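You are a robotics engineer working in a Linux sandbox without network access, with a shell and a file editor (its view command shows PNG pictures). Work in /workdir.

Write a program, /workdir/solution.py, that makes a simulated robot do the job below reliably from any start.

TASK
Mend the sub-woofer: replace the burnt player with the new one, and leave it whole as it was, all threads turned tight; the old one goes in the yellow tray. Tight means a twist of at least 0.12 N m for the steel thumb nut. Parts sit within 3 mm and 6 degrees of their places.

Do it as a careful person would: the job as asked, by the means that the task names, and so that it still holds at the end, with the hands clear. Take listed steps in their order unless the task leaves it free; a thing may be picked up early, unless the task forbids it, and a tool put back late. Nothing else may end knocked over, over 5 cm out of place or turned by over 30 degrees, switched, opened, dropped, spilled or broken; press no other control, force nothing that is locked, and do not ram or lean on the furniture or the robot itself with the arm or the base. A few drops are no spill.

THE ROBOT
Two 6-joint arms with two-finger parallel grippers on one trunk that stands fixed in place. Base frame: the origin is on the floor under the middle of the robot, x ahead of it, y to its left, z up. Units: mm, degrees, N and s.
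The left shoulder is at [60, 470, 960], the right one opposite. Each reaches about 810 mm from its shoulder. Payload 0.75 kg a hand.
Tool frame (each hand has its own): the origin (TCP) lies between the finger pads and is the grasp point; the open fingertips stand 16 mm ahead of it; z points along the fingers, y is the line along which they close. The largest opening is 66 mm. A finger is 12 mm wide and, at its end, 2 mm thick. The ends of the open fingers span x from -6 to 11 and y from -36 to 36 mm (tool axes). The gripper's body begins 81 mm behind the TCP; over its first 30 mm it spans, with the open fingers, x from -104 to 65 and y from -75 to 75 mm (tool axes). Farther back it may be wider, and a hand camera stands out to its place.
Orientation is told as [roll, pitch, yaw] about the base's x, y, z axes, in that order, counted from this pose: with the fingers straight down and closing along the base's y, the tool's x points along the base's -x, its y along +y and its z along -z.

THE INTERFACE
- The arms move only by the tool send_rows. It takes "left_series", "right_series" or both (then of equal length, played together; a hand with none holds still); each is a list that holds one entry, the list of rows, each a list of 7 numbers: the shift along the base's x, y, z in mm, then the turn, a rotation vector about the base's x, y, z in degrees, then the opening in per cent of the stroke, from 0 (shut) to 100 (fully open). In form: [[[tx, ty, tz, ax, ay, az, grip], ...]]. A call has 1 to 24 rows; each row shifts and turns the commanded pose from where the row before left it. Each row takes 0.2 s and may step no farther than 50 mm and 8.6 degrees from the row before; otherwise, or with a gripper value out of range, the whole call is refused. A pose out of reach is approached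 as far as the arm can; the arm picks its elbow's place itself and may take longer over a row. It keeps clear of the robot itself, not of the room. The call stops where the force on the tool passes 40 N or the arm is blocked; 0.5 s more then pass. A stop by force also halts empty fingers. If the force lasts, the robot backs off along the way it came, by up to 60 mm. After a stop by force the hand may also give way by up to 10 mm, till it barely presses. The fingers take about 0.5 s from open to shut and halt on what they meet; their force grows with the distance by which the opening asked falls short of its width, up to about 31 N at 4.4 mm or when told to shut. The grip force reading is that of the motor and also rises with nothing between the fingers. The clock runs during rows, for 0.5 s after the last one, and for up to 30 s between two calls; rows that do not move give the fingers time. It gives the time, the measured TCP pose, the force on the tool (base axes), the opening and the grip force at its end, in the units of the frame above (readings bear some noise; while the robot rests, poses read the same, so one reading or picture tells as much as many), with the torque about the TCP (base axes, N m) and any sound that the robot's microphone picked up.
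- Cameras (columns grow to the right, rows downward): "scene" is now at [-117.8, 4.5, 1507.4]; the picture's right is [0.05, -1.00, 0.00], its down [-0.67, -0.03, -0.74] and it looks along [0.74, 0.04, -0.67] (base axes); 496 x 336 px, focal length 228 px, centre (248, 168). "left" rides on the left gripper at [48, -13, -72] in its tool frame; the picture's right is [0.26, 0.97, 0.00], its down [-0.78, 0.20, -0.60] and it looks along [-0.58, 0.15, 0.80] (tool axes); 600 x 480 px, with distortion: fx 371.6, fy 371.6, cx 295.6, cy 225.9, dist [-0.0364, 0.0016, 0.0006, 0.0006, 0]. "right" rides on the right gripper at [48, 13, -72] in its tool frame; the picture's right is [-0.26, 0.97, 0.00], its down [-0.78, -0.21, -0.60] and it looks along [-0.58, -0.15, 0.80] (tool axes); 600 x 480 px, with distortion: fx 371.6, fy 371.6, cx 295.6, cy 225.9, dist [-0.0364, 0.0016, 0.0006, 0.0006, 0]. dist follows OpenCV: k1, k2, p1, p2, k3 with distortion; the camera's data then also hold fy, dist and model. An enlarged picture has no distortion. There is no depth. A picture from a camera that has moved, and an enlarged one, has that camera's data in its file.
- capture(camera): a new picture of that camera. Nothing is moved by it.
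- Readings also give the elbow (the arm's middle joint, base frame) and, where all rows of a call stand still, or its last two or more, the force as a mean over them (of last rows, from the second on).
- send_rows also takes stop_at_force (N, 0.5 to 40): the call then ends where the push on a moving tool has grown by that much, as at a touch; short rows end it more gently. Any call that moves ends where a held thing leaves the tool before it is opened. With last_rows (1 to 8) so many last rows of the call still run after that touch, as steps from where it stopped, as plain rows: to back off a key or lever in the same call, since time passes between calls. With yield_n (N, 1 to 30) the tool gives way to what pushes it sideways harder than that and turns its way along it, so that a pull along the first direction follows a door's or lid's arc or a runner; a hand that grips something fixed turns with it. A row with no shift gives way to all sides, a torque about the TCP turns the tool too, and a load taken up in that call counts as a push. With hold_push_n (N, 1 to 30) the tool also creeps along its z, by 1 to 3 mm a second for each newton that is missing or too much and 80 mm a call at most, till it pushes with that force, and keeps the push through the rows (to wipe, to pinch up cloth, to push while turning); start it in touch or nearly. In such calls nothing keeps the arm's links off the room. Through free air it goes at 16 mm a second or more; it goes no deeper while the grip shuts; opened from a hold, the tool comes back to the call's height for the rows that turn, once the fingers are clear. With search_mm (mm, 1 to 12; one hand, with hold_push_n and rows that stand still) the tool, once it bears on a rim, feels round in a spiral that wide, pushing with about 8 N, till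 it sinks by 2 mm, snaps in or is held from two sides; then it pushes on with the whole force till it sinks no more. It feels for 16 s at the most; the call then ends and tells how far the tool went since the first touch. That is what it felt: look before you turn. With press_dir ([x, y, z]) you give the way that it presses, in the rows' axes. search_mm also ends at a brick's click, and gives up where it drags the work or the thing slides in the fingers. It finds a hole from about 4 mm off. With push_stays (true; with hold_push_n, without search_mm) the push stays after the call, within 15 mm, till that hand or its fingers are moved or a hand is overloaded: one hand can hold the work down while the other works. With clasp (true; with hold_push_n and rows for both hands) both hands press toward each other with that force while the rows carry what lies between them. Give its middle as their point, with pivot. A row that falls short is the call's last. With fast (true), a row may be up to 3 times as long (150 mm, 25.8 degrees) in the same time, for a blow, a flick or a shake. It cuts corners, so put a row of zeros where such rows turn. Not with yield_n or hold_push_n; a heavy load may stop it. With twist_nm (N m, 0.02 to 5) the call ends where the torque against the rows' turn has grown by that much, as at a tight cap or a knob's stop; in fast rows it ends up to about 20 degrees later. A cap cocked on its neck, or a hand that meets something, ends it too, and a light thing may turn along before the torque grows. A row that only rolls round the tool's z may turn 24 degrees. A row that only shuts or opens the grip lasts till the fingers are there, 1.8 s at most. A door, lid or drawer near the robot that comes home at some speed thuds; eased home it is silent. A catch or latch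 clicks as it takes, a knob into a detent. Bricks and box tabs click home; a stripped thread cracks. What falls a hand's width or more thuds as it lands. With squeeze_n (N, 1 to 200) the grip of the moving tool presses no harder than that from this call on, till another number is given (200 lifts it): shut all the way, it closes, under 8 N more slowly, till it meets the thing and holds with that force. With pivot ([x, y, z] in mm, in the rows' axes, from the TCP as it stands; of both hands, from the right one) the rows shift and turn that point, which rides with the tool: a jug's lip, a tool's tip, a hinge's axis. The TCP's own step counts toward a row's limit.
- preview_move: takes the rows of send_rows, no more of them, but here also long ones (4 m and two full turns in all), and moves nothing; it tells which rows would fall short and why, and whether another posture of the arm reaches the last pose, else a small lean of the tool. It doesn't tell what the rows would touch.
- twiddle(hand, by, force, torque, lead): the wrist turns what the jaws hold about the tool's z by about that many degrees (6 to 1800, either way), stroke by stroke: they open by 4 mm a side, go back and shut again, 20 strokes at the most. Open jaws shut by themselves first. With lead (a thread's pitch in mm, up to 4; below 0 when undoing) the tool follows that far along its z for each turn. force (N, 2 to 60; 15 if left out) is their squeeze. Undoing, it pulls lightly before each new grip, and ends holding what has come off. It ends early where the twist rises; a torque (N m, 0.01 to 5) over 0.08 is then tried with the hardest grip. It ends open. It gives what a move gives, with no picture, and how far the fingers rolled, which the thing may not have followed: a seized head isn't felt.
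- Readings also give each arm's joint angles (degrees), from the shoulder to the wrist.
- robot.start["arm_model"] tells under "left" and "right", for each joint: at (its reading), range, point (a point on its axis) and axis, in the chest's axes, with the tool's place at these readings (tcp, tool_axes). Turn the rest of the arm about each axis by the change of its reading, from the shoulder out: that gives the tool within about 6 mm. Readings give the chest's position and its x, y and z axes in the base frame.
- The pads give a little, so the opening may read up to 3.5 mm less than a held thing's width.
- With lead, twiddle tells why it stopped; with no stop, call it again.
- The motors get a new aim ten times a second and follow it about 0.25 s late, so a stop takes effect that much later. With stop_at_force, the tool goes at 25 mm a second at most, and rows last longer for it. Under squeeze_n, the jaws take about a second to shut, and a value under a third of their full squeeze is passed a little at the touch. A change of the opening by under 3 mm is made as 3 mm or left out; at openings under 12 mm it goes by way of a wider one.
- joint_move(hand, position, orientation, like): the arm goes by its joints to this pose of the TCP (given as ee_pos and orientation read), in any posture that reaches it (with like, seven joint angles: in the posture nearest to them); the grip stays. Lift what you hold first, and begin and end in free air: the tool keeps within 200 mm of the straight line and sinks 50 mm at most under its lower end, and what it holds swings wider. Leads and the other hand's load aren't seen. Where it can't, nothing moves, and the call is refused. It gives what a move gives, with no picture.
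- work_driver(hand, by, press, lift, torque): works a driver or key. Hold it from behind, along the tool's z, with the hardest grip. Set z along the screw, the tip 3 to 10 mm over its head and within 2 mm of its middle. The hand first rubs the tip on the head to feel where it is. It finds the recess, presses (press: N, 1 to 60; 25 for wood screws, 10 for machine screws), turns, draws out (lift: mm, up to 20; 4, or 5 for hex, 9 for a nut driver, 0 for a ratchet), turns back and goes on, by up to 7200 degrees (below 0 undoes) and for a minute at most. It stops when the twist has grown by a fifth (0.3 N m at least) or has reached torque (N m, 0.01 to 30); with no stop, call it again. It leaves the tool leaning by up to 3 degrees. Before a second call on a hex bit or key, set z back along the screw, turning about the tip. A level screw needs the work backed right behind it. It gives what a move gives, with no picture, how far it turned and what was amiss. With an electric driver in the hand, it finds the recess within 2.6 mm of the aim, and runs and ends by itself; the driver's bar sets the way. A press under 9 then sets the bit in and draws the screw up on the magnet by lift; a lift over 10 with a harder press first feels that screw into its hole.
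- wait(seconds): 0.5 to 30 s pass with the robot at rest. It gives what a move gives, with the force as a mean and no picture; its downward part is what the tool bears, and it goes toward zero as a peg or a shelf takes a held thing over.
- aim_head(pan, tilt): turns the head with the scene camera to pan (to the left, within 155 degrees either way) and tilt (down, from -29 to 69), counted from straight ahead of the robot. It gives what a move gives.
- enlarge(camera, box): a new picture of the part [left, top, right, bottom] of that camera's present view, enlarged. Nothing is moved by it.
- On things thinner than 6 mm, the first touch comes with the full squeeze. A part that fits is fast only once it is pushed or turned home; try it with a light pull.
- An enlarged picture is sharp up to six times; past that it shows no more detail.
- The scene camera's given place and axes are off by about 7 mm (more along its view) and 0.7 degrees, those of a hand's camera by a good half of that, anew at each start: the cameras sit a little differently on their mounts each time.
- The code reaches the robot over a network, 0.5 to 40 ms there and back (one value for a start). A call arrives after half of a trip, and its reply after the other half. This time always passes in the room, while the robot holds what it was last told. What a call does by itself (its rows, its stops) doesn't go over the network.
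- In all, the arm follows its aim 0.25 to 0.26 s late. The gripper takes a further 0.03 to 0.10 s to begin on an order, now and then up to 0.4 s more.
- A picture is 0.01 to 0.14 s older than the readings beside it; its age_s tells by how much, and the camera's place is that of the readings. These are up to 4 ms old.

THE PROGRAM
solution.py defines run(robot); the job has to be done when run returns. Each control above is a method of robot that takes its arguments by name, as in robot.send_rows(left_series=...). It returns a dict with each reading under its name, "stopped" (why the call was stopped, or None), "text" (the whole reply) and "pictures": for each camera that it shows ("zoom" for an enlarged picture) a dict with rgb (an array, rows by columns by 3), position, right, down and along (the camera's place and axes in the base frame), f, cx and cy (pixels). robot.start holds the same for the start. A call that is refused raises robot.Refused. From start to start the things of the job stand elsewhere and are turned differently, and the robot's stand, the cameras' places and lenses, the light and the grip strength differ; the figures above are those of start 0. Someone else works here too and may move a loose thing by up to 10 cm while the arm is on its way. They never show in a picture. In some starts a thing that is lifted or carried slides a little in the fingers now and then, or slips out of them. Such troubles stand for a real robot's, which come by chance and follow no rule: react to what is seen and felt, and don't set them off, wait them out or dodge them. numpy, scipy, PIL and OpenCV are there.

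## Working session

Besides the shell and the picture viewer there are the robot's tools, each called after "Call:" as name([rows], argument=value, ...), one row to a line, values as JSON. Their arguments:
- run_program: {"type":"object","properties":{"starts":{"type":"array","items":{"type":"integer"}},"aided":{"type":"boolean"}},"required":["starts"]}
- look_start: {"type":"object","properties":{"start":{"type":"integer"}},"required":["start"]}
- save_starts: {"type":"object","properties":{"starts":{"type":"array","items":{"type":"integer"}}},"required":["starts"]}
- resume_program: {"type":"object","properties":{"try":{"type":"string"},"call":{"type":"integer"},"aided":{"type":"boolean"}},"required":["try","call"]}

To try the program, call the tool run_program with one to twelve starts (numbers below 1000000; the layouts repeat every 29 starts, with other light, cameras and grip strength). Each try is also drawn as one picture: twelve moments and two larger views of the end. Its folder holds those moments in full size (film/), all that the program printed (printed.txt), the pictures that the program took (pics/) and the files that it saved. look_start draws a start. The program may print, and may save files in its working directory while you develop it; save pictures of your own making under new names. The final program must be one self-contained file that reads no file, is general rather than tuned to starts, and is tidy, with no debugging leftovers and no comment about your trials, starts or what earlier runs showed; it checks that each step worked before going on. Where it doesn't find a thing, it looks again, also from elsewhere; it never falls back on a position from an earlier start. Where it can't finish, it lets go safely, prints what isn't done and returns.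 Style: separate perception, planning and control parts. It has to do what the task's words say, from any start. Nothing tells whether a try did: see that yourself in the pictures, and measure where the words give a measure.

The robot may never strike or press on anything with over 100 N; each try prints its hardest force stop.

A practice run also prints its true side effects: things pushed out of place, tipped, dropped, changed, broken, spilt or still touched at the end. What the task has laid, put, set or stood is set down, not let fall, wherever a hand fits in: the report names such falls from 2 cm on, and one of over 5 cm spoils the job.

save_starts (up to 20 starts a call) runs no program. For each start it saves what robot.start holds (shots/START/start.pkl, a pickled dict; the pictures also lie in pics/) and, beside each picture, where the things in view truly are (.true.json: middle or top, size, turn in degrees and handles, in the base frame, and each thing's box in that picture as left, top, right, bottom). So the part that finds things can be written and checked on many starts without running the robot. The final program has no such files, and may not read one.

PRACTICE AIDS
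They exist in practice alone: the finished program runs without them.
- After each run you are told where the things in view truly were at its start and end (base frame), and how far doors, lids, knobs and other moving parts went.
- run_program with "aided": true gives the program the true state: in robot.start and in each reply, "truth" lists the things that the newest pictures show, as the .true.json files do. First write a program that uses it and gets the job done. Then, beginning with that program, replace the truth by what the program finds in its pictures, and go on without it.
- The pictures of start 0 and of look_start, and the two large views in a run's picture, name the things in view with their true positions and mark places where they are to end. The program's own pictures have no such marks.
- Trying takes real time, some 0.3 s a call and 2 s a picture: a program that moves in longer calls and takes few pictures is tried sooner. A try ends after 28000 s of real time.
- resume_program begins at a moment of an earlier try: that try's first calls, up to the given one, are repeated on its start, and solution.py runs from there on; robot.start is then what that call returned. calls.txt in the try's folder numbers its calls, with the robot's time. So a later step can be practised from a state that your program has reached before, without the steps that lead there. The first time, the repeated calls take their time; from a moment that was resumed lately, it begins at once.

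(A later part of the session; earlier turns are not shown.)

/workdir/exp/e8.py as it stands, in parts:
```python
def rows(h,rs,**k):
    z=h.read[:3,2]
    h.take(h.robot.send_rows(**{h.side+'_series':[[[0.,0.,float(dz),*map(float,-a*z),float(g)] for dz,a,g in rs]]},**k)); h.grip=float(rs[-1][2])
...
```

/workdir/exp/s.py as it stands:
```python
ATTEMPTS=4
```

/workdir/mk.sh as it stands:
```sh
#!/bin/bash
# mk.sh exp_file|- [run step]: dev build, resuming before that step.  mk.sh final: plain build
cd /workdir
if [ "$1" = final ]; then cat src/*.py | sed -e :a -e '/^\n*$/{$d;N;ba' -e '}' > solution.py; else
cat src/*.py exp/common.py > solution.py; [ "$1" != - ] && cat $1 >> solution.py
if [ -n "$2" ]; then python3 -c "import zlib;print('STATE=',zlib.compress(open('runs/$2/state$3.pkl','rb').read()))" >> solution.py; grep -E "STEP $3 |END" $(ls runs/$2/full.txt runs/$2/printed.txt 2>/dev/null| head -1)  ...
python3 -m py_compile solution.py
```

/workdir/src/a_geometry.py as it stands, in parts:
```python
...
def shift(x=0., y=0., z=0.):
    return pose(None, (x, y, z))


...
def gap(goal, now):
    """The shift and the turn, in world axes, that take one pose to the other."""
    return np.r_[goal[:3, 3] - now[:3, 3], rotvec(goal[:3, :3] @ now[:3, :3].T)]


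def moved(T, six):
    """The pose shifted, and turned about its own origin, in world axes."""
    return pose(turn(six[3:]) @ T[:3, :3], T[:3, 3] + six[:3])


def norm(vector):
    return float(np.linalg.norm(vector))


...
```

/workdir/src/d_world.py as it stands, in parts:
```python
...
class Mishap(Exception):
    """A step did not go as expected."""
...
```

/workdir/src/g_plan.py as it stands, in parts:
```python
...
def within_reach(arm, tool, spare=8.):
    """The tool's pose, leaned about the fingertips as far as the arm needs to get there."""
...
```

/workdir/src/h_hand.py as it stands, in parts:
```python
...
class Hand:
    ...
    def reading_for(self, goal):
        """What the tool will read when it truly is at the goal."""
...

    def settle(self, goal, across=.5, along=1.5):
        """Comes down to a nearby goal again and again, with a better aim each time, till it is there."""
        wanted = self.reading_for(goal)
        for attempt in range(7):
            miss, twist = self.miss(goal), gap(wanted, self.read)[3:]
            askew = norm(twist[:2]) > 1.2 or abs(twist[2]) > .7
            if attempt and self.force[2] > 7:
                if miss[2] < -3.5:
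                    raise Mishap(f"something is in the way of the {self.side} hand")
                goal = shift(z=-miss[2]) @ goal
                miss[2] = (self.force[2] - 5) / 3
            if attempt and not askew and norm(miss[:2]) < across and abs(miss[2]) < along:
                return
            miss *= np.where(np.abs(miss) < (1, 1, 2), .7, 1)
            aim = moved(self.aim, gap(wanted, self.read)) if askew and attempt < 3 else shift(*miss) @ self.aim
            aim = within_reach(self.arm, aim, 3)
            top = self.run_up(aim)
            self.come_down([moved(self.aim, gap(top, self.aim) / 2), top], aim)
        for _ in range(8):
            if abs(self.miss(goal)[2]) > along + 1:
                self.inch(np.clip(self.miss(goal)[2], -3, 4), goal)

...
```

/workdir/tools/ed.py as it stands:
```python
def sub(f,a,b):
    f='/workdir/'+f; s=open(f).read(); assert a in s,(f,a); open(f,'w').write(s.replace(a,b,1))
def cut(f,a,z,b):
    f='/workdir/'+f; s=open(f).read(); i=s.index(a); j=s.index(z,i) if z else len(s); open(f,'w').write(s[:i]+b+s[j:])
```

Call:
resume_program(try="045_start21", call=444, aided=true)

```text
start 21: the program ran to its end; ended at 1030 s after 152 calls; force stops 0; side effects: sub cabinet was pushed out of place; picture: runs/046_start21/film.png
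truly, at the start (base frame, mm): new player middle [482.0, -175.0, 756.0], turned -75.0 degrees; sub-woofer face panel middle [445.0, 0.0, 870.0], turned -90.0 degrees; black control knob middle [369.0, 38.0, 890.0], turned -90.0 degrees; black control knob middle [405.0, 38.0, 890.0], turned -90.0 degrees; black control knob middle [441.0, 38.0, 890.0], turned -90.0 degrees; burnt player middle [415.0, -38.0, 866.0], turned -90.0 degrees; yellow tray top [353.0, -197.0, 744.0], turned -102.0 degrees; small sub-woofer middle [445.0, 0.0, 817.0], turned -90.0 degrees; yellow tray middle [353.0, -197.0, 751.0], turned -102.0 degrees; sub-woofer leaflet middle [706.0, 97.0, 873.0], turned -96.0 degrees; rear right speaker middle [525.0, 375.0, 792.0], turned -90.0 degrees
truly, at the end (base frame, mm): new player middle [337.0, 35.0, 866.0], turned -77.0 degrees; clamp frame middle [337.0, 34.0, 861.0], turned -77.0 degrees; steel thumb nut middle [289.0, 61.0, 856.0], turned -50.0 degrees; steel thumb nut middle [366.0, 77.0, 856.0], turned -133.0 degrees; sub-woofer face panel middle [348.0, 292.0, 760.0], turned 11.0 degrees; burnt player middle [357.0, -198.0, 760.0], turned -12.0 degrees; yellow tray top [353.0, -197.0, 744.0], turned -102.0 degrees; small sub-woofer middle [358.0, 79.0, 817.0], turned -78.0 degrees; yellow tray middle [353.0, -197.0, 751.0], turned -102.0 degrees; sub-woofer leaflet middle [706.0, 97.0, 873.0], turned -96.0 degrees; rear right speaker middle [525.0, 375.0, 792.0], turned -90.0 degrees
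444 s9 STEP 9 put the burnt player in the tray
446 s9   see yellow tray 0.80 [-0.1  0.1  0.2 -0. ]
448 s9   see new player 0.67 [-0.2  0.1  0.2 -0. ]
448 s9   leg right stance [0. 0. 0.] lean 20 [ 357.8 -200.5] 77 True
457 s9   load m0.53 n252 [ 0.5 -0.  -0.5  0.7  0.1 -0.1] w 20.9
464 s9   pull (5, 16, 3.5) True Fmin -2.7 w 20.9
465 s9   leg right stance [0. 0. 0.] lean 20 [ 357.8 -200.5] 77 True
468 s9   load m0.57 n251 [ 0.   0.1  0.  -0.3 -0.9  0. ] w 20.9
479 s9   sink left 0.1 xy [-1.9 -0.4] F [-4.2 -3.7 13. ]
483 s9   see burnt player 0.54 [-0.2  0.7 -1.5  0.4]
485 s9   see yellow tray 0.73 [-2.6  1.8 -0.7  0.1]
485 s10 STEP 10 put in the new player
485 s10   leg right stance [0. 0. 0.] lean 20 [341.9  33.3] 12 True
487 s10   see new player 0.65 [-3.1  1.9  0.1  0.2]
487 s10   leg right stance [0. 0. 0.] lean 20 [341.9  33.3] 12 True
489 s10   see new player 0.64 [-0.5 -0.3  0.4 -0.4]
494 s10   load m0.55 n264 [-0.4  0.   0.6  0.8  0.7 -0.2] w 20.9
499 s10   pull (5, 16, 3.5) True Fmin -5.9 w 20.9
500 s10   leg right stance [0. 0. 0.] lean 20 [341.9  33.3] 12 True
503 s10   load m0.59 n263 [ 0.2  0.2 -0.2 -0.5  0.3  0.4] w 20.9
512 s10   settle 8 [-1.6 -0.  -0.4] [ 0.3 -0.3  0.3] slack 59
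515 s10   sink left 5.1 xy [-2.5 -1.2] F [1.3 3.6 7.7]
518 s10   load m0.68 n267 [-1.1 -0.3  1.6 -1.2 -0.2  0.3] w 20.9
529 s10   settle 10 [-1.7 -0.1  2.6] [-0.1  0.1 -0.6] slack 60
537 s10   sink left -0.4 xy [0.  0.7] F [2.7 3.1 8.6]
541 s10   see new player 0.72 [-0.5  0.3 -0.4  0.3]
541 s11 STEP 11 put back the clamp frame
545 s11   see clamp frame 0.79 [-0.4  0.4 -0.1 -0.5]
547 s11   see clamp frame 0.74 [-0.2 -0.2  0.6  0.3]
551 s11   load m0.79 n219 [-0.3  0.1 -0.2 -0.3 -0.7  0.3] w 36.8
557 s11   pull (5, 16, 3.5) True Fmin -6.5 w 36.8
561 s11   load m0.79 n225 [ 0.1 -0.5 -1.  -0.6  0.9 -0.1] w 36.8
569 s11   settle 7 [0.7 1.8 0.7] [ 0.  -0.1 -0.1] slack 68
571 s11   sink left 23.7 xy [0.8 2. ] F [ 1.2 -2.6 10.5]
574 s11   load m0.79 n219 [-0.  -0.3 -0.5 -0.6  0.5  0.1] w 36.8
582 s11   settle 7 [-0.8  2.3 -0. ] [-0.6  0.1  0.1] slack 64
592 s11   sink left -0.0 xy [-0.4  0.6] F [-0.6  0.1  7.7]
596 s11   sight m0.57 n686 [-0.2 -0.6  0.1  0.1]
596 s11   see clamp frame 0.63 [ 0.1  0.7 -1.3  0.2]
596 sx END
```

```bash
cd /workdir && awk '($1>=502&&$1<=529)||($1>=560&&$1<=584)' runs/046_start21/rows.txt | sed -E 's/ +/ /g; s/\[ /[/g; s/ Tz.*lag/ lag/' | cut -d' ' -f1,3- | cut -c1-140
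```

```text
502 r 28 [-160.1 201.1 93. -1.7 2.5 -2.6] tip [-34.6 -37.7 151.2] F [0.7 1.9 2.6] lag [-2.2 -0.4 -1.7 0.1 0.7 -0.1]
505 r 8 [8.6 1.5 -14.5 0. -0.7 0.7] tip [-26. -37.3 135.9] F [-0.1 0.1 2.4] lag [-0.6 -1.1 0.8 0.2 -0.3 0.1]
506 r 8 [-0.3 -0.7 0.6 0. 0. 0. ] tip [-25.6 -37.7 134.4] F [1. 2.8 2.5] lag [-0.7 -0.4 2.1 0. 0. -0.1]
507 r 8 [-0.6 -0.5 2.3 0. 0. 0. ] tip [-26.4 -38.8 134.7] F [1.9 4.9 1.6] lag [-0.1 0.6 2. 0.3 -0. 0.3]
508 r 8 [-0.2 0.4 2. 0. 0. 0. ] tip [-29.3 -36.6 137.3] F [1.5 4.7 1.4] lag [3.1 -1.1 -0.6 0.1 -0.1 -0.3]
509 r 8 [3. -0.6 -0.4 0. 0. 0. ] tip [-26.4 -39.1 136.5] F [2.2 6.1 1.3] lag [-0.4 1.2 0.4 0.1 0. 0. ]
510 r 8 [-0.3 0.7 0.2 0. 0. 0. ] tip [-26.1 -39.3 136.6] F [2. 5.6 1.3] lag [-0.6 0.8 0.1 -0.1 -0. -0. ]
511 r 8 [-0.5 1. 0.1 0. 0. 0. ] tip [-24.4 -37.7 140.8] F [-0.1 1.4 2.1] lag [-1.8 -0.8 -4.1 -0.3 0.1 -0. ]
512 r 2 [-1. -0.6 -3. 0. 0. 0. ] tip [-25.1 -38.5 137.1] F [1.4 1.9 2.5] lag [-0.5 0.3 0.7 -0. -0. 0.2]
513 r 2 [-1. -0. -4. 0. 0. 0.] tip [-24.7 -38.6 134.6] F [0.1 -0.5 3.2] lag [-1.9 0.3 -0.8 -0.1 0.1 0.3]
514 r 2 [-1. -0. -4. 0. 0. 0.] tip [-24.1 -37.8 133. ] F [0.7 0.9 4.8] lag [-3.2 -0.6 -3.2 -0.3 0.2 0.3]
515 r 2 [-0.9 -1.5 -2.5 -0.5 0.3 -0.1] tip [-24.1 -37.7 132.9] F [1.3 3.6 7.7] lag [-4.1 -2.2 -5.5 -0.9 0.8 0.3]
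516 r 4 [5.4 8.9 36.1 3.2 -2. 0.4] tip [-20.8 -34.9 141.6] F [-0.6 0.2 -4.9] lag [-1. 3.4 21.9 1.9 -0.6 0.5]
517 r 9 [-10. -8.5 -12.9 -3.2 2.1 -0.1] tip [-33.3 -37.2 145. ] F [2. 5.8 1.5] lag [0.2 -0.4 5.4 0.4 -0.2 0.2]
520 r 8 [4.1 0.4 -6.7 0. 0. 0. ] tip [-28.7 -37.4 143. ] F [0.5 1.7 2.8] lag [0.4 -0.1 -4.9 -0.6 0.3 -0. ]
521 r 8 [0.2 -0.2 -5. 0. 0. 0. ] tip [-29.2 -38.2 137.6] F [0.2 0.3 2.5] lag [0.5 0.6 0.4 0.1 -0.1 0. ]
522 r 8 [0.4 0.4 0.3 0. 0. 0. ] tip [-27.3 -37.2 139. ] F [0.3 1.5 3.1] lag [-1.2 -0.9 -1.1 -0.1 0.1 -0. ]
523 r 8 [-1.1 -0.6 -0.7 0. 0. 0. ] tip [-28.7 -36.6 139.5] F [0.7 1.6 2.9] lag [0.4 -0.9 -1.2 0. 0. 0. ]
524 r 8 [0.3 -1.1 -1. 0. 0. 0. ] tip [-29. -40. 134.2] F [1.6 4. 1.3] lag [-0.2 2.1 4.2 0.5 -0.2 0.1]
525 r 8 [0. 2.4 3.7 0. 0. 0. ] tip [-27. -34.7 142.2] F [0. 1.6 2.8] lag [-0.7 -3. -4.2 -0.4 0.2 -0. ]
526 r 8 [-0.6 -3.3 -4.2 0. 0. 0. ] tip [-28.1 -40.2 133.3] F [2.3 6.1 4.5] lag [-0.8 2.1 4.7 0.3 -0.1 0. ]
527 r 2 [-0.1 1.7 4. 0.2 -0.1 0. ] tip [-27.3 -41. 133.5] F [-2. -3.3 -0.4] lag [-1. 2.3 3.8 0.4 0.1 0.1]
528 r 2 [-0.2 2.3 4. 0.5 -0.3 0.1] tip [-28.3 -40.4 133.6] F [-1.7 -3.3 -2.1] lag [-0.1 4.2 7.6 0.9 -0.2 0.2]
529 r 2 [0.3 2.3 4. 0.5 -0.3 0.1] tip [-27. -38.1 135.4] F [0.2 1.4 -1.7] lag [-0.5 4. 9.9 0.8 -0.3 0. ]
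560 l 34 [-26.7 -264. 94.6 -2.7 -9. 71.1] tip [-22.8 -31.5 156.9] F [0.9 -0.8 2.2] lag [-2.6 -3.2 3. -0.4 0.1 0.3]
563 l 8 [-4.1 -7.1 -14.4 -1. -1.3 -0.4] tip [-29.2 -38.6 143.6] F [0.7 -0.3 2.2] lag [1. 1.2 -1. 0. -0.1 -0.1]
564 l 8 [1.1 1.1 -0.7 0. 0. 0. ] tip [-28.5 -38. 141.8] F [0.8 -0.7 2.5] lag [0.5 0.3 1.1 0. 0. 0. ]
565 l 8 [0.3 0.2 0.5 0. 0. 0. ] tip [-28.7 -37.4 141.9] F [1.1 -2.2 2. ] lag [0.6 -0.3 0.3 -0.2 -0.1 0.1]
566 l 8 [0.6 -0.1 0.4 0. 0. 0. ] tip [-27.2 -37.2 144.3] F [0.8 -0.9 2.7] lag [-0.7 -0.7 -2. 0.2 0.1 -0.1]
567 l 8 [-0.4 -0.5 -1.3 0. 0. 0. ] tip [-27.2 -37.6 144.3] F [0.4 -0.8 2.6] lag [-0.5 -0.1 -1.3 0. 0. 0. ]
568 l 8 [-0.5 -0.2 -1.3 0. 0. 0. ] tip [-28.5 -37. 141.1] F [1.1 -1.6 2.1] lag [0.8 -0.5 1.9 -0.1 -0. -0. ]
569 l 8 [0.5 -0.4 1. 0. 0. 0. ] tip [-29.1 -39.4 141.9] F [0.8 -0.7 2.5] lag [0.6 2.1 0.3 0.1 0. 0. ]
570 l 2 [0.4 1. -4. 0. 0. 0. ] tip [-29.4 -39. 137.3] F [0.9 -1.3 2.8] lag [0.8 0.7 0.5 -0.1 -0. -0. ]
571 l 2 [0.7 0.9 -4. 0. 0. 0. ] tip [-29.1 -39.5 137.2] F [1.2 -2.6 10.5] lag [1.2 2. -3.4 0.1 0. 0.1]
572 l 6 [3.1 -4.5 48.9 -1.8 -1.2 -0. ] tip [-26.8 -39.3 162.5] F [0.9 -2. -4.9] lag [1.8 -3.1 20.2 -2. -1.2 0.1]
573 l 9 [-1.8 10. -26. 2.4 1.5 0.3] tip [-23.6 -30.7 155.7] F [2.1 -2.8 1.9] lag [-1.3 -2.1 0.8 -0.4 -0.2 -0.1]
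576 l 8 [-2.8 -7.9 -12.7 0. 0. 0. ] tip [-29.2 -39. 144.3] F [0.7 -0.9 2.6] lag [0.8 1.4 -1.3 0.3 0.2 0. ]
577 l 8 [0.6 1.3 -0.9 0. 0. 0. ] tip [-27.1 -38.4 143.4] F [0.7 -1.3 2.5] lag [-1.2 0.3 0.1 0.1 0.1 0.2]
578 l 8 [-1.1 0.2 -0.2 0. 0. 0. ] tip [-28.4 -35.7 141.8] F [1. -0.9 1.8] lag [0.7 -2.2 1.3 0. -0.1 -0.1]
579 l 8 [0.5 -2. 0.8 0. 0. 0. ] tip [-28.7 -38.3 143.7] F [0.7 -1.1 2.7] lag [0.2 0.6 -1. 0.1 0.1 0. ]
580 l 8 [0.3 0.4 -0.4 0. 0. 0. ] tip [-27.8 -37.3 142.1] F [0.7 -1.6 2.5] lag [-0.3 -0.8 1.1 -0.1 -0.1 -0. ]
581 l 8 [-0.1 -0.5 0.6 0. 0. 0. ] tip [-29.1 -37.4 143.2] F [1.6 -2.1 2. ] lag [1.1 0. -0.5 -0.1 -0. -0. ]
582 l 8 [1.1 -0.1 -0.1 0. 0. 0. ] tip [-27.8 -40.3 143.1] F [0.5 -0.6 2.6] lag [-0.7 2.4 0.1 0.2 0.2 0.1]
583 l 2 [-0.5 1. -4. 0. 0. 0. ] tip [-28.6 -38.1 137. ] F [1.8 -2.4 2. ] lag [0.7 -0.9 2. -0.3 -0.2 -0. ]
584 l 2 [0.3 0.2 -4. 0. 0. 0. ] tip [-28.5 -38.7 134.9] F [1.2 -0.6 3. ] lag [0.8 -0.2 0.2 0. -0.1 0. ]
```

```bash
cd /workdir && cat > /tmp/e.py <<'E'
exec(open('tools/ed.py').read())
cut('src/h_hand.py',"    def settle(self","            aim = within_reach(self.arm, aim, 3)",'''    def settle(self, goal, across=.5, along=1.5):
        """Comes down to a nearby goal again and again, with a better aim each time, till it is there.
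        The landings scatter, so it gets less choosy as it goes on."""
        wanted = self.reading_for(goal)
        for attempt in range(11):
            miss, twist, leeway = self.miss(goal), gap(wanted, self.read)[3:], .12 * attempt
            askew = attempt < 3 and (norm(twist[:2]) > 1.2 or abs(twist[2]) > .7)
            if attempt and self.force[2] > 7:
                if miss[2] < -3.5:
                    raise Mishap(f"something is in the way of the {self.side} hand")
                goal = shift(z=-miss[2]) @ goal
                miss[2] = (self.force[2] - 5) / 3
            if attempt and not askew and norm(miss[:2]) < across + leeway and abs(miss[2]) < along + leeway:
                return
            aim = moved(self.aim, gap(wanted, self.read)) if askew else shift(*miss * max(1 - attempt / 6, .4)) @ self.aim
''')
E
python3 /tmp/e.py; ./mk.sh exp/s.py
```

```text
(no output)
```

Call:
run_program(starts=[9,15,19,20,22,23,26,27,28,3,11,16], aided=true)

```text
start 9: the program ran to its end; ended at 1837 s after 1164 calls; force stops 0; side effects: none; picture: runs/047_start9/film.png
truly, at the start (base frame, mm): new player middle [481.0, -124.0, 756.0], turned -123.0 degrees; sub-woofer face panel middle [495.0, 100.0, 870.0], turned -90.0 degrees; black control knob middle [419.0, 138.0, 890.0], turned -90.0 degrees; black control knob middle [455.0, 138.0, 890.0], turned -90.0 degrees; black control knob middle [491.0, 138.0, 890.0], turned -90.0 degrees; burnt player middle [465.0, 62.0, 866.0], turned -90.0 degrees; yellow tray top [335.0, -75.0, 744.0], turned -99.0 degrees; yellow tray middle [335.0, -75.0, 751.0], turned -99.0 degrees; small sub-woofer middle [495.0, 100.0, 817.0], turned -90.0 degrees
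truly, at the end (base frame, mm): new player middle [464.0, 71.0, 866.0], turned -94.0 degrees; clamp frame middle [464.0, 71.0, 861.0], turned -94.0 degrees; steel thumb nut middle [517.0, 66.0, 870.0], turned 162.0 degrees; sub-woofer face panel middle [497.0, 106.0, 870.0], turned -94.0 degrees; black control knob middle [424.0, 150.0, 890.0], turned -94.0 degrees; black control knob middle [460.0, 147.0, 890.0], turned -95.0 degrees; black control knob middle [496.0, 144.0, 890.0], turned -96.0 degrees; burnt player middle [337.0, -79.0, 760.0], turned 170.0 degrees; yellow tray top [335.0, -75.0, 744.0], turned -99.0 degrees; yellow audio lead middle [383.0, 652.0, 742.0]; rear right speaker middle [575.0, 475.0, 792.0], turned -90.0 degrees
543 s10   ** MISHAP the new player does not sit in its place ['attempt', 'insert', 'check_seat']
1097 s18   ** MISHAP the knob 3 is not where it was expected ['bring', 'grasp', 'confirm']
1164 sx END

start 15: the program ran to its end; ended at 1896 s after 1152 calls; force stops 0; side effects: none; picture: runs/047_start15/film.png
truly, at the start (base frame, mm): new player middle [553.0, -35.0, 756.0], turned 156.0 degrees; sub-woofer face panel middle [495.0, 100.0, 870.0], turned -90.0 degrees; black control knob middle [419.0, 138.0, 890.0], turned -90.0 degrees; black control knob middle [455.0, 138.0, 890.0], turned -90.0 degrees; black control knob middle [491.0, 138.0, 890.0], turned -90.0 degrees; burnt player middle [465.0, 62.0, 866.0], turned -90.0 degrees; yellow tray top [359.0, -83.0, 744.0], turned -133.0 degrees; yellow tray middle [359.0, -83.0, 751.0], turned -133.0 degrees; small sub-woofer middle [495.0, 100.0, 817.0], turned -90.0 degrees
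truly, at the end (base frame, mm): new player middle [462.0, 74.0, 866.0], turned -96.0 degrees; clamp frame middle [461.0, 75.0, 861.0], turned -96.0 degrees; sub-woofer face panel middle [495.0, 109.0, 870.0], turned -96.0 degrees; black control knob middle [424.0, 154.0, 890.0], turned -110.0 degrees; black control knob middle [460.0, 151.0, 890.0], turned -97.0 degrees; black control knob middle [495.0, 147.0, 890.0], turned -97.0 degrees; burnt player middle [356.0, -82.0, 760.0], turned 167.0 degrees; yellow tray top [359.0, -83.0, 744.0], turned -133.0 degrees; yellow audio lead middle [383.0, 652.0, 742.0]; rear right speaker middle [575.0, 475.0, 792.0], turned -90.0 degrees
1152 sx END

start 19: the program ran to its end; ended at 767 s after 426 calls; force stops 0; side effects: sub cabinet was pushed out of place; picture: runs/047_start19/film.png
truly, at the start (base frame, mm): new player middle [549.0, -58.0, 756.0], turned -17.0 degrees; sub-woofer face panel middle [495.0, 100.0, 870.0], turned -90.0 degrees; black control knob middle [419.0, 138.0, 890.0], turned -90.0 degrees; black control knob middle [455.0, 138.0, 890.0], turned -90.0 degrees; burnt player middle [465.0, 62.0, 866.0], turned -90.0 degrees; yellow tray top [314.0, -90.0, 744.0], turned -87.0 degrees; small sub-woofer middle [495.0, 100.0, 817.0], turned -90.0 degrees; yellow tray middle [314.0, -90.0, 751.0], turned -87.0 degrees; sub-woofer leaflet middle [727.0, 195.0, 873.0], turned -90.0 degrees; rear right speaker middle [575.0, 475.0, 792.0], turned -90.0 degrees
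truly, at the end (base frame, mm): new player middle [549.0, -58.0, 756.0], turned -17.0 degrees; clamp frame middle [402.0, 158.0, 863.0], turned -84.0 degrees; steel thumb nut middle [349.0, 147.0, 856.0], turned -69.0 degrees; steel thumb nut middle [430.0, 149.0, 856.0], turned -105.0 degrees; sub-woofer face panel middle [396.0, 364.0, 760.0], turned 2.0 degrees; black control knob middle [522.0, 336.0, 747.0], turned -88.0 degrees; black control knob middle [564.0, 306.0, 747.0], turned -27.0 degrees; burnt player middle [393.0, 114.0, 866.0], turned -87.0 degrees; yellow tray top [314.0, -90.0, 744.0], turned -87.0 degrees; yellow audio lead middle [383.0, 652.0, 742.0]; small sub-woofer middle [421.0, 153.0, 817.0], turned -87.0 degrees; rear right speaker middle [575.0, 475.0, 792.0], turned -90.0 degrees
207 s5   ** MISHAP stopped in row 2 (left hand): the held thing left the tool; the commanded pose is now the measured one ['pull', 'inch', 'send']
412 s8   ** MISHAP the clamp frame is not where it was expected ['come_down', 'follow', 'send']
422 s8   ** MISHAP no way was found to move the clamp frame ['lay', 'bring', 'leg']
424 s8   ** MISHAP no way was found to move the clamp frame ['lay', 'bring', 'leg']
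426 s8   ** MISHAP no way was found to move the clamp frame ['lay', 'bring', 'leg']
<run_path>.Mishap: no way was found to move the clamp frame

start 20: the program ran to its end; ended at 1756 s after 1064 calls; force stops 0; side effects: none; picture: runs/047_start20/film.png
truly, at the start (base frame, mm): new player middle [482.0, -47.0, 756.0], turned 79.0 degrees; sub-woofer face panel middle [495.0, 100.0, 870.0], turned -90.0 degrees; black control knob middle [419.0, 138.0, 890.0], turned -90.0 degrees; black control knob middle [455.0, 138.0, 890.0], turned -90.0 degrees; black control knob middle [491.0, 138.0, 890.0], turned -90.0 degrees; burnt player middle [465.0, 62.0, 866.0], turned -90.0 degrees; yellow tray top [354.0, -91.0, 744.0], turned -111.0 degrees; small sub-woofer middle [495.0, 100.0, 817.0], turned -90.0 degrees; yellow tray middle [354.0, -91.0, 751.0], turned -111.0 degrees
truly, at the end (base frame, mm): new player middle [461.0, 75.0, 866.0], turned -97.0 degrees; clamp frame middle [461.0, 75.0, 861.0], turned -97.0 degrees; steel thumb nut middle [514.0, 68.0, 870.0], turned -162.0 degrees; sub-woofer face panel middle [496.0, 109.0, 870.0], turned -97.0 degrees; black control knob middle [425.0, 156.0, 890.0], turned -97.0 degrees; black control knob middle [461.0, 151.0, 890.0], turned -97.0 degrees; black control knob middle [496.0, 147.0, 890.0], turned -97.0 degrees; burnt player middle [355.0, -90.0, 760.0], turned 173.0 degrees; yellow tray top [354.0, -91.0, 744.0], turned -111.0 degrees; yellow audio lead middle [383.0, 652.0, 742.0]; rear right speaker middle [575.0, 475.0, 792.0], turned -90.0 degrees
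1064 sx END

start 22: the program ran to its end; ended at 1866 s after 1160 calls; force stops 0; side effects: none; picture: runs/047_start22/film.png
truly, at the start (base frame, mm): new player middle [500.0, -146.0, 756.0], turned 23.0 degrees; sub-woofer face panel middle [445.0, 0.0, 870.0], turned -90.0 degrees; black control knob middle [369.0, 38.0, 890.0], turned -90.0 degrees; black control knob middle [405.0, 38.0, 890.0], turned -90.0 degrees; black control knob middle [441.0, 38.0, 890.0], turned -90.0 degrees; burnt player middle [415.0, -38.0, 866.0], turned -90.0 degrees; yellow tray top [330.0, -199.0, 744.0], turned -79.0 degrees; small sub-woofer middle [445.0, 0.0, 817.0], turned -90.0 degrees; yellow tray middle [330.0, -199.0, 751.0], turned -79.0 degrees; rear right speaker middle [525.0, 375.0, 792.0], turned -90.0 degrees; sub-woofer leaflet middle [719.0, 78.0, 873.0], turned -90.0 degrees
truly, at the end (base frame, mm): new player middle [416.0, -43.0, 866.0], turned -86.0 degrees; clamp frame middle [416.0, -43.0, 861.0], turned -86.0 degrees; sub-woofer face panel middle [443.0, -3.0, 870.0], turned -86.0 degrees; black control knob middle [365.0, 29.0, 890.0], turned -86.0 degrees; black control knob middle [400.0, 32.0, 890.0], turned -86.0 degrees; black control knob middle [436.0, 35.0, 890.0], turned -86.0 degrees; burnt player middle [329.0, -198.0, 760.0], turned 12.0 degrees; yellow tray top [330.0, -199.0, 744.0], turned -79.0 degrees; yellow audio lead middle [333.0, 552.0, 742.0]; red audio lead middle [405.0, 565.0, 743.0]; front right speaker middle [525.0, 470.0, 792.0], turned -90.0 degrees; rear right speaker middle [525.0, 375.0, 792.0], turned -90.0 degrees; purple jack plug middle [280.0, 664.0, 746.0], turned -180.0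 degrees; yellow jack plug middle [315.0, 663.0, 746.0], turned -178.0 degrees; yellow tray middle [330.0, -199.0, 751.0], turned -79.0 degrees; yellow jack plug middle [350.0, 663.0, 746.0], turned -1.0 degrees
1160 sx END

start 23: the program ran to its end; ended at 1939 s after 1165 calls; force stops 0; side effects: none; picture: runs/047_start23/film.png
truly, at the start (base frame, mm): new player middle [522.0, -99.0, 756.0], turned 114.0 degrees; sub-woofer face panel middle [495.0, 100.0, 870.0], turned -90.0 degrees; burnt player middle [465.0, 62.0, 866.0], turned -90.0 degrees; yellow tray top [342.0, -104.0, 744.0], turned -67.0 degrees; purple jack plug middle [330.0, 764.0, 746.0], turned -180.0 degrees; yellow jack plug middle [365.0, 763.0, 746.0], turned -178.0 degrees; yellow tray middle [342.0, -104.0, 751.0], turned -67.0 degrees; yellow jack plug middle [400.0, 763.0, 746.0], turned -1.0 degrees; yellow audio lead middle [383.0, 652.0, 742.0]; red jack plug middle [437.0, 763.0, 746.0], turned -180.0 degrees; red jack plug middle [473.0, 763.0, 746.0], turned -1.0 degrees; red audio lead middle [455.0, 665.0, 743.0]; small sub-woofer middle [495.0, 100.0, 817.0], turned -90.0 degrees; test player middle [575.0, 683.0, 777.0], turned -90.0 degrees; front right speaker middle [575.0, 570.0, 792.0], turned -90.0 degrees; test amplifier middle [575.0, 888.0, 777.0], turned -90.0 degrees
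truly, at the end (base frame, mm): new player middle [463.0, 75.0, 866.0], turned -95.0 degrees; clamp frame middle [463.0, 75.0, 861.0], turned -95.0 degrees; sub-woofer face panel middle [497.0, 110.0, 870.0], turned -95.0 degrees; black control knob middle [424.0, 154.0, 890.0], turned -95.0 degrees; black control knob middle [460.0, 151.0, 890.0], turned -95.0 degrees; black control knob middle [496.0, 148.0, 890.0], turned -95.0 degrees; burnt player middle [340.0, -105.0, 760.0], turned -157.0 degrees; yellow tray top [342.0, -104.0, 744.0], turned -67.0 degrees; yellow audio lead middle [383.0, 652.0, 742.0]; rear right speaker middle [575.0, 475.0, 792.0], turned -90.0 degrees
500 s10   ** MISHAP the new player is not where it was expected ['bring', 'grasp', 'confirm']
959 s15   ** MISHAP something is in the way of the left hand ['bring', 'grasp', 'settle']
1165 sx END

start 26: the program ran to its end; ended at 1947 s after 1205 calls; force stops 0; side effects: none; picture: runs/047_start26/film.png
truly, at the start (base frame, mm): new player middle [520.0, -79.0, 756.0], turned 116.0 degrees; sub-woofer face panel middle [495.0, 100.0, 870.0], turned -90.0 degrees; black control knob middle [419.0, 138.0, 890.0], turned -90.0 degrees; black control knob middle [455.0, 138.0, 890.0], turned -90.0 degrees; black control knob middle [491.0, 138.0, 890.0], turned -90.0 degrees; burnt player middle [465.0, 62.0, 866.0], turned -90.0 degrees; yellow tray top [316.0, -6.0, 744.0], turned -99.0 degrees; yellow tray middle [316.0, -6.0, 751.0], turned -99.0 degrees; small sub-woofer middle [495.0, 100.0, 817.0], turned -90.0 degrees
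truly, at the end (base frame, mm): new player middle [461.0, 73.0, 866.0], turned -96.0 degrees; clamp frame middle [460.0, 74.0, 861.0], turned -96.0 degrees; sub-woofer face panel middle [495.0, 107.0, 870.0], turned -96.0 degrees; black control knob middle [423.0, 153.0, 890.0], turned -110.0 degrees; black control knob middle [459.0, 149.0, 890.0], turned -95.0 degrees; black control knob middle [495.0, 146.0, 890.0], turned -96.0 degrees; burnt player middle [313.0, -7.0, 760.0], turned 170.0 degrees; yellow tray top [316.0, -6.0, 744.0], turned -99.0 degrees; yellow audio lead middle [383.0, 652.0, 742.0]; rear right speaker middle [575.0, 475.0, 792.0], turned -90.0 degrees
302 s5   ** MISHAP the face panel is not where it was expected ['lay', 'set_down', 'confirm']
1205 sx END

start 27: the program ran to its end; ended at 1917 s after 1178 calls; force stops 0; side effects: none; picture: runs/047_start27/film.png
truly, at the start (base frame, mm): new player middle [542.0, -111.0, 756.0], turned 73.0 degrees; sub-woofer face panel middle [445.0, 100.0, 870.0], turned -90.0 degrees; black control knob middle [369.0, 138.0, 890.0], turned -90.0 degrees; black control knob middle [405.0, 138.0, 890.0], turned -90.0 degrees; black control knob middle [441.0, 138.0, 890.0], turned -90.0 degrees; burnt player middle [415.0, 62.0, 866.0], turned -90.0 degrees; yellow tray top [407.0, -73.0, 744.0], turned -117.0 degrees; small sub-woofer middle [445.0, 100.0, 817.0], turned -90.0 degrees; yellow tray middle [407.0, -73.0, 751.0], turned -117.0 degrees; rear right speaker middle [525.0, 475.0, 792.0], turned -90.0 degrees; sub-woofer leaflet middle [725.0, 258.0, 873.0], turned -91.0 degrees
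truly, at the end (base frame, mm): new player middle [410.0, 72.0, 866.0], turned -95.0 degrees; clamp frame middle [410.0, 72.0, 861.0], turned -95.0 degrees; sub-woofer face panel middle [444.0, 106.0, 870.0], turned -95.0 degrees; black control knob middle [371.0, 151.0, 890.0], turned -96.0 degrees; black control knob middle [407.0, 148.0, 890.0], turned -96.0 degrees; black control knob middle [443.0, 145.0, 890.0], turned -96.0 degrees; burnt player middle [406.0, -74.0, 760.0], turned -178.0 degrees; yellow tray top [407.0, -73.0, 744.0], turned -117.0 degrees; rear right speaker middle [525.0, 475.0, 792.0], turned -90.0 degrees; yellow audio lead middle [333.0, 652.0, 742.0]; front right speaker middle [525.0, 570.0, 792.0], turned -90.0 degrees; red audio lead middle [405.0, 665.0, 743.0]
998 s15   ** MISHAP something is in the way of the left hand ['bring', 'grasp', 'settle']
1178 sx END

start 28: the program ran to its end; ended at 1901 s after 1165 calls; force stops 0; side effects: none; picture: runs/047_start28/film.png
truly, at the start (base frame, mm): new player middle [547.0, -91.0, 756.0], turned 155.0 degrees; sub-woofer face panel middle [495.0, 100.0, 870.0], turned -90.0 degrees; black control knob middle [419.0, 138.0, 890.0], turned -90.0 degrees; black control knob middle [455.0, 138.0, 890.0], turned -90.0 degrees; black control knob middle [491.0, 138.0, 890.0], turned -90.0 degrees; burnt player middle [465.0, 62.0, 866.0], turned -90.0 degrees; yellow tray top [318.0, -96.0, 744.0], turned -102.0 degrees; yellow tray middle [318.0, -96.0, 751.0], turned -102.0 degrees; small sub-woofer middle [495.0, 100.0, 817.0], turned -90.0 degrees
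truly, at the end (base frame, mm): new player middle [463.0, 75.0, 866.0], turned -96.0 degrees; clamp frame middle [463.0, 75.0, 861.0], turned -95.0 degrees; sub-woofer face panel middle [497.0, 109.0, 870.0], turned -96.0 degrees; black control knob middle [425.0, 154.0, 890.0], turned -103.0 degrees; black control knob middle [461.0, 151.0, 890.0], turned -110.0 degrees; black control knob middle [496.0, 147.0, 890.0], turned -117.0 degrees; burnt player middle [314.0, -98.0, 760.0], turned 168.0 degrees; yellow tray top [318.0, -97.0, 744.0], turned -102.0 degrees; yellow audio lead middle [382.0, 653.0, 742.0]; rear right speaker middle [575.0, 475.0, 792.0], turned -90.0 degrees
968 s15   ** MISHAP something is in the way of the left hand ['bring', 'grasp', 'settle']
1165 sx END

start 3: the program ran to its end; ended at 1762 s after 1081 calls; force stops 0; side effects: none; picture: runs/047_start3/film.png
truly, at the start (base frame, mm): new player middle [504.0, 4.0, 756.0], turned -113.0 degrees; clamp frame middle [365.0, 112.0, 861.0], turned -90.0 degrees; sub-woofer face panel middle [395.0, 150.0, 870.0], turned -90.0 degrees; black control knob middle [319.0, 188.0, 890.0], turned -90.0 degrees; black control knob middle [355.0, 188.0, 890.0], turned -90.0 degrees; black control knob middle [391.0, 188.0, 890.0], turned -90.0 degrees; burnt player middle [365.0, 112.0, 866.0], turned -90.0 degrees; yellow tray top [325.0, -16.0, 744.0], turned -100.0 degrees; small sub-woofer middle [395.0, 150.0, 817.0], turned -90.0 degrees; yellow tray middle [325.0, -16.0, 751.0], turned -100.0 degrees; rear right speaker middle [475.0, 525.0, 792.0], turned -90.0 degrees; sub-woofer leaflet middle [702.0, 342.0, 873.0], turned -89.0 degrees; front right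 speaker middle [475.0, 620.0, 792.0], turned -90.0 degrees
truly, at the end (base frame, mm): new player middle [373.0, 98.0, 866.0], turned -90.0 degrees; clamp frame middle [372.0, 99.0, 861.0], turned -90.0 degrees; steel thumb nut middle [320.0, 98.0, 870.0], turned -75.0 degrees; steel thumb nut middle [426.0, 98.0, 870.0], turned -136.0 degrees; sub-woofer face panel middle [403.0, 136.0, 870.0], turned -90.0 degrees; black control knob middle [327.0, 174.0, 890.0], turned -90.0 degrees; black control knob middle [363.0, 174.0, 890.0], turned -92.0 degrees; black control knob middle [399.0, 174.0, 890.0], turned -91.0 degrees; burnt player middle [321.0, -19.0, 760.0], turned 170.0 degrees; yellow tray top [325.0, -16.0, 744.0], turned -100.0 degrees; rear right speaker middle [475.0, 525.0, 792.0], turned -90.0 degrees; front right speaker middle [475.0, 620.0, 792.0], turned -90.0 degrees; small sub-woofer middle [403.0, 136.0, 817.0], turned -90.0 degrees; yellow audio lead middle [282.0, 703.0, 742.0]
399 s8   ** MISHAP the clamp frame is not where it was expected ['come_down', 'follow', 'send']
1081 sx END

start 11: the program ran to its end; ended at 1933 s after 1219 calls; force stops 0; side effects: none; picture: runs/047_start11/film.png
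truly, at the start (base frame, mm): new player middle [390.0, 305.0, 756.0], turned 7.0 degrees; sub-woofer face panel middle [495.0, 150.0, 870.0], turned -90.0 degrees; black control knob middle [419.0, 188.0, 890.0], turned -90.0 degrees; black control knob middle [455.0, 188.0, 890.0], turned -90.0 degrees; black control knob middle [491.0, 188.0, 890.0], turned -90.0 degrees; burnt player middle [465.0, 112.0, 866.0], turned -90.0 degrees; yellow tray top [397.0, -15.0, 744.0], turned -111.0 degrees; yellow tray middle [397.0, -15.0, 751.0], turned -111.0 degrees; small sub-woofer middle [495.0, 150.0, 817.0], turned -90.0 degrees
truly, at the end (base frame, mm): new player middle [469.0, 108.0, 866.0], turned -87.0 degrees; clamp frame middle [468.0, 108.0, 861.0], turned -87.0 degrees; sub-woofer face panel middle [497.0, 147.0, 870.0], turned -87.0 degrees; black control knob middle [419.0, 181.0, 890.0], turned -87.0 degrees; black control knob middle [455.0, 183.0, 890.0], turned -87.0 degrees; black control knob middle [491.0, 185.0, 890.0], turned -87.0 degrees; burnt player middle [396.0, -14.0, 760.0], turned 159.0 degrees; yellow tray top [397.0, -15.0, 744.0], turned -111.0 degrees
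283 s5   ** MISHAP the face panel is not where it was expected ['come_down', 'follow', 'send']
309 s5   ** MISHAP the face panel is not where it was expected ['come_down', 'follow', 'send']
1027 s15   ** MISHAP the face panel is not where it was expected ['rise', 'follow', 'send']
1219 sx END

start 16: the program ran to its end; ended at 667 s after 411 calls; force stops 0; side effects: sub cabinet was pushed out of place; sub panel is still touched; picture: runs/047_start16/film.png
truly, at the start (base frame, mm): new player middle [442.0, -141.0, 756.0], turned -19.0 degrees; sub-woofer face panel middle [445.0, 50.0, 870.0], turned -90.0 degrees; black control knob middle [369.0, 88.0, 890.0], turned -90.0 degrees; black control knob middle [405.0, 88.0, 890.0], turned -90.0 degrees; black control knob middle [441.0, 88.0, 890.0], turned -90.0 degrees; burnt player middle [415.0, 12.0, 866.0], turned -90.0 degrees; yellow tray top [304.0, -154.0, 744.0], turned -79.0 degrees; small sub-woofer middle [445.0, 50.0, 817.0], turned -90.0 degrees; yellow tray middle [304.0, -154.0, 751.0], turned -79.0 degrees; sub-woofer leaflet middle [703.0, 163.0, 873.0], turned -85.0 degrees; rear right speaker middle [525.0, 425.0, 792.0], turned -90.0 degrees
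truly, at the end (base frame, mm): new player middle [442.0, -141.0, 756.0], turned -19.0 degrees; clamp frame middle [354.0, 66.0, 861.0], turned -88.0 degrees; steel thumb nut middle [300.0, 64.0, 871.0], turned -88.0 degrees; steel thumb nut middle [406.0, 68.0, 871.0], turned -88.0 degrees; sub-woofer face panel middle [242.0, 276.0, 806.0], turned 161.0 degrees; black control knob middle [489.0, 278.0, 747.0], turned -149.0 degrees; black control knob middle [550.0, 248.0, 747.0], turned -114.0 degrees; black control knob middle [534.0, 293.0, 747.0], turned -148.0 degrees; burnt player middle [354.0, 67.0, 866.0], turned -88.0 degrees; yellow tray top [304.0, -154.0, 744.0], turned -79.0 degrees; yellow audio lead middle [333.0, 602.0, 742.0]; rear right speaker middle [525.0, 425.0, 792.0], turned -90.0 degrees; front right speaker middle [525.0, 520.0, 792.0], turned -90.0 degrees; red audio lead middle [405.0, 615.0, 743.0]; yellow tray middle [304.0, -154.0, 751.0], turned -79.0 degrees; purple jack plug middle [280.0, 714.0, 746.0], turned -180.0 degrees
277 s5   ** MISHAP the face panel is not where it was expected ['come_down', 'follow', 'send']
343 s5   ** MISHAP the face panel was not found ['attempt', 'find_again', 'seek']
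347 s5   ** MISHAP the face panel is not where it was expected ['lay', 'bring', 'locate']
411 s5   ** MISHAP the face panel was not found ['attempt', 'find_again', 'seek']
<run_path>.Mishap: the face panel was not found
```

```bash
cd /workdir; cat > tools/r.sh <<'E'
#!/bin/bash
awk -v a=$2 -v b=$3 '$1>=a&&$1<=b' runs/$1/rows.txt | sed -E 's/ +/ /g; s/\[ /[/g; s/ \]/]/g; s/ Tz [-.0-9]*//; s/ lag \[([^ ]+ [^ ]+ [^ ]+)[^]]*\]/ lag \1/; s/\(left hand\).*//; s/\(right hand\).*//' | cut -c1-${4:-170}
E
chmod +x tools/r.sh; for a in "19 200 207" "19 409 412" "3 396 399" "11 280 283" "11 306 309" "11 1024 1027" "16 273 277"; do set -- $a; echo == $1; tools/r.sh 047_start$1 $2 $3; done; for s in 19 3 11 16; do grep -E "load" runs/047_start$s/full.txt | awk -v s=$s '{gsub(/[][]/," "); if ($8>1.2||$8<-1.2||$10>4||$10<-4) print s,$0}'; done
```

```text
== 19
200 294.4 l 2 [0.4 -0.3 3. -0.2 -0.3 0.] tip [62. -0.9 142.4] F [-10.4 7.4 -10.] w 57.4 lag 3.3 -2. 16.
201 295.4 l 2 [0.8 -0.4 3. -0.2 -0.3 0.] tip [62. -0.9 142.4] F [-1.9 0.9 -8.1] w 57.4 lag 4.1 -2.5 19.
202 296.3 l 2 [0.8 -0.4 3. -0.2 -0.3 0.] tip [61.9 -0.8 142.5] F [-11. 7.1 -14.8] w 57.4 lag 5. -2.9 21.9
203 297.2 l 2 [0.8 -0.4 3. -0.2 -0.3 0.] tip [61.9 -1. 142.6] F [-0.1 0.5 -12.9] w 57.4 lag 5.8 -3.2 24.8
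204 298.1 l 2 [0.8 -0.4 3. -0.2 -0.3 0.] tip [63.8 -3.4 149.1] F [2.6 -1.9 -3.5] w 57.4 lag 4.6 -1.4 21.3 heard: pop
205 299.2 l 3 [-3.1 0.1 -14.1 1.1 1.6 -0.3] tip [63.9 -3.4 148.9] F [3.3 -1.2 1.8] w 57.4 lag 1.6 -1.3 7.4
206 300.1 l 2 [0.3 -0.3 3. -0.1 -0.2 0.] tip [63.8 -3.5 148.9] F [-7.7 6. -4.] w 57.4 lag 2. -1.5 10.4
207 301.7 l 2 [0.7 -0.5 3. -0.2 -0.3 0.] tip [63.5 -6.2 151.6] F [1.6 -1.3 0.6] w 0.0 lag 0. 0. 0. stopped in row 2 
== 19
409 745.7 l 2 [-2.6 2.3 3. 0.6 0.6 -0.] tip [-29.2 -34.7 138.3] F [-0.8 0.4 -5.3] w 36.7 lag 5.6 -1. 19.
410 746.6 l 2 [0.8 -1.5 3. -0.2 -0.2 0.] tip [-27.9 -36.2 141.9] F [-0.2 1.1 -5.8] w 36.7 lag 5.1 -1.1 18.4
411 748.0 l 4 [-1.4 1.5 15. 0.6 0.5 -0.] tip [-28.9 -34.6 155.6] F [0.1 -0.9 -5.8] w 36.7 lag 4.8 -0.8 19.7
412 750.5 l 33 [17.9 261.5 -123.5 4.5 1.9 -66.9] tip [-15.6 48.5 177.8] F [-2. 1.7 -1.] w 0.0 lag 0. 0. 0. stopped in row 8 
== 3
396 738.4 l 2 [-1.6 2.1 3. 0.4 0.3 0.] tip [-31.1 -33.8 137.1] F [-0.4 -1.3 -4.2] w 36.8 lag 4.1 -0.3 16.3
397 739.3 l 2 [1.6 -1.7 3. -0.2 -0.2 -0.] tip [-29.6 -34.9 141.4] F [-0.4 1. -4.3] w 36.8 lag 4.3 -0.9 15.
398 740.6 l 4 [-0.9 1.1 15. 0.4 0.3 0.] tip [-30. -33.7 154.8] F [0.7 -0.6 -5.2] w 36.8 lag 3.6 -1. 16.7
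399 744.2 l 25 [37. 239.9 -117.9 3.9 -4.9 -21.6] tip [3. 200.2 177.8] F [-0.8 -0.2 0.1] w 0.0 lag 0. 0. 0. heard: thud stopped in row 13 
== 11
280 404.2 l 2 [0.5 0.6 3. -0.2 -0.3 0.] tip [64.9 -8.5 158.3] F [14.5 -9.7 -1.2] w 57.3 lag 2.3 1.9 20.1
281 405.1 l 2 [1.3 -0.1 3. -0.2 -0.3 0.] tip [65.4 -8.4 160.3] F [0.1 -0.2 -4.8] w 57.3 lag 3.1 1.6 21.1
282 406.5 l 4 [-0.8 0.6 15. 0.3 0.4 -0.] tip [64.8 -7.8 172.1] F [1.5 -1.3 -5.9] w 57.3 lag 3. 1.8 24.2
283 410.7 l 26 [-23. 176.5 -143.6 2.1 1.6 1.8] tip [56.6 175.3 137.1] F [-3.8 0.7 -1.1] w 0.0 lag 0. 0. 0. heard: thud stopped in row 16 
== 11
306 441.7 l 2 [1.2 0.4 3. -0.1 -0.4 0.] tip [70.8 171.1 32.9] F [0.3 0.9 -7.] w 57.3 lag 7.1 0.5 18.2
307 442.6 l 2 [0.2 0.7 3. -0.1 -0.3 0.] tip [73.2 170.7 38.5] F [9.6 -3.2 -5.3] w 57.3 lag 5.1 1.3 15.7
308 443.9 l 4 [-4.5 1.1 15. 0.3 1. -0.] tip [66.7 172.6 50.5] F [3. -1.6 -6.7] w 57.3 lag 7. 1.5 18.6
309 446.0 l 28 [-14.6 -1. -14.9 1. 2.9 15.] tip [70. 172.8 150.7] F [-3.4 0.8 -0.3] w 0.0 lag 0. 0. 0. stopped in row 6 
== 11
1024 1665.3 l 2 [1.6 -0. 3. -0.1 -0.4 0.] tip [55. 174. 31.9] F [1.8 -0.7 -7.5] w 57.3 lag 8.9 -0.7 16.
1025 1666.2 l 2 [1.5 0. 3. -0.1 -0.4 0.] tip [56. 173.1 33.4] F [2.2 -0.1 -6.7] w 57.3 lag 9.4 -0. 17.5
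1026 1667.1 l 2 [0.2 0.7 3. -0.1 -0.2 0.] tip [57.4 173. 36.2] F [1. -0.7 -7.] w 57.3 lag 8.3 0.7 17.7
1027 1668.8 l 4 [-4.5 1.2 15. 0.3 1. -0.] tip [53.9 174.3 54.4] F [0.9 -0.8 -0.3] w 0.0 lag 0. 0. 0. stopped in row 4 
== 16
273 403.7 l 2 [0.2 0.1 3. -0.1 -0.1 -0.] tip [64.4 -5.6 157.2] F [9.7 -9.6 1.2] w 57.4 lag 2. -0.1 15.2
274 404.7 l 2 [0. 0.6 3. -0.2 -0.2 -0.] tip [64.4 -5.7 157.2] F [6.9 -7.3 -1.7] w 57.4 lag 2.1 0.5 18.2
275 405.6 l 2 [0.2 0.4 3. -0.3 -0.3 -0.] tip [64.4 -5.5 158.7] F [8.9 -9.7 -1.9] w 57.4 lag 2.3 0.9 19.7
276 407.0 l 4 [-0.4 0.4 15. 0.2 0.2 0.] tip [63.6 -4.5 173.6] F [-0.2 0.8 -5.1] w 57.4 lag 2.6 0.4 19.8
277 410.7 l 37 [-98.4 283.5 -142. -1.6 0.9 88.8] tip [8.2 176.4 212.4] F [0.8 -0.5 0.4] w 0.0 lag 0. 0. 0. stopped in row 14 
3  412  761   load m0.71 n220   0.7  0.4 -0.4 -1.1 -4.9  0.4  w 36.8
11  606 1036   load m0.74 n221   0.5 -0.1 -1.6 -0.6  2.  -0.4  w 36.9
```

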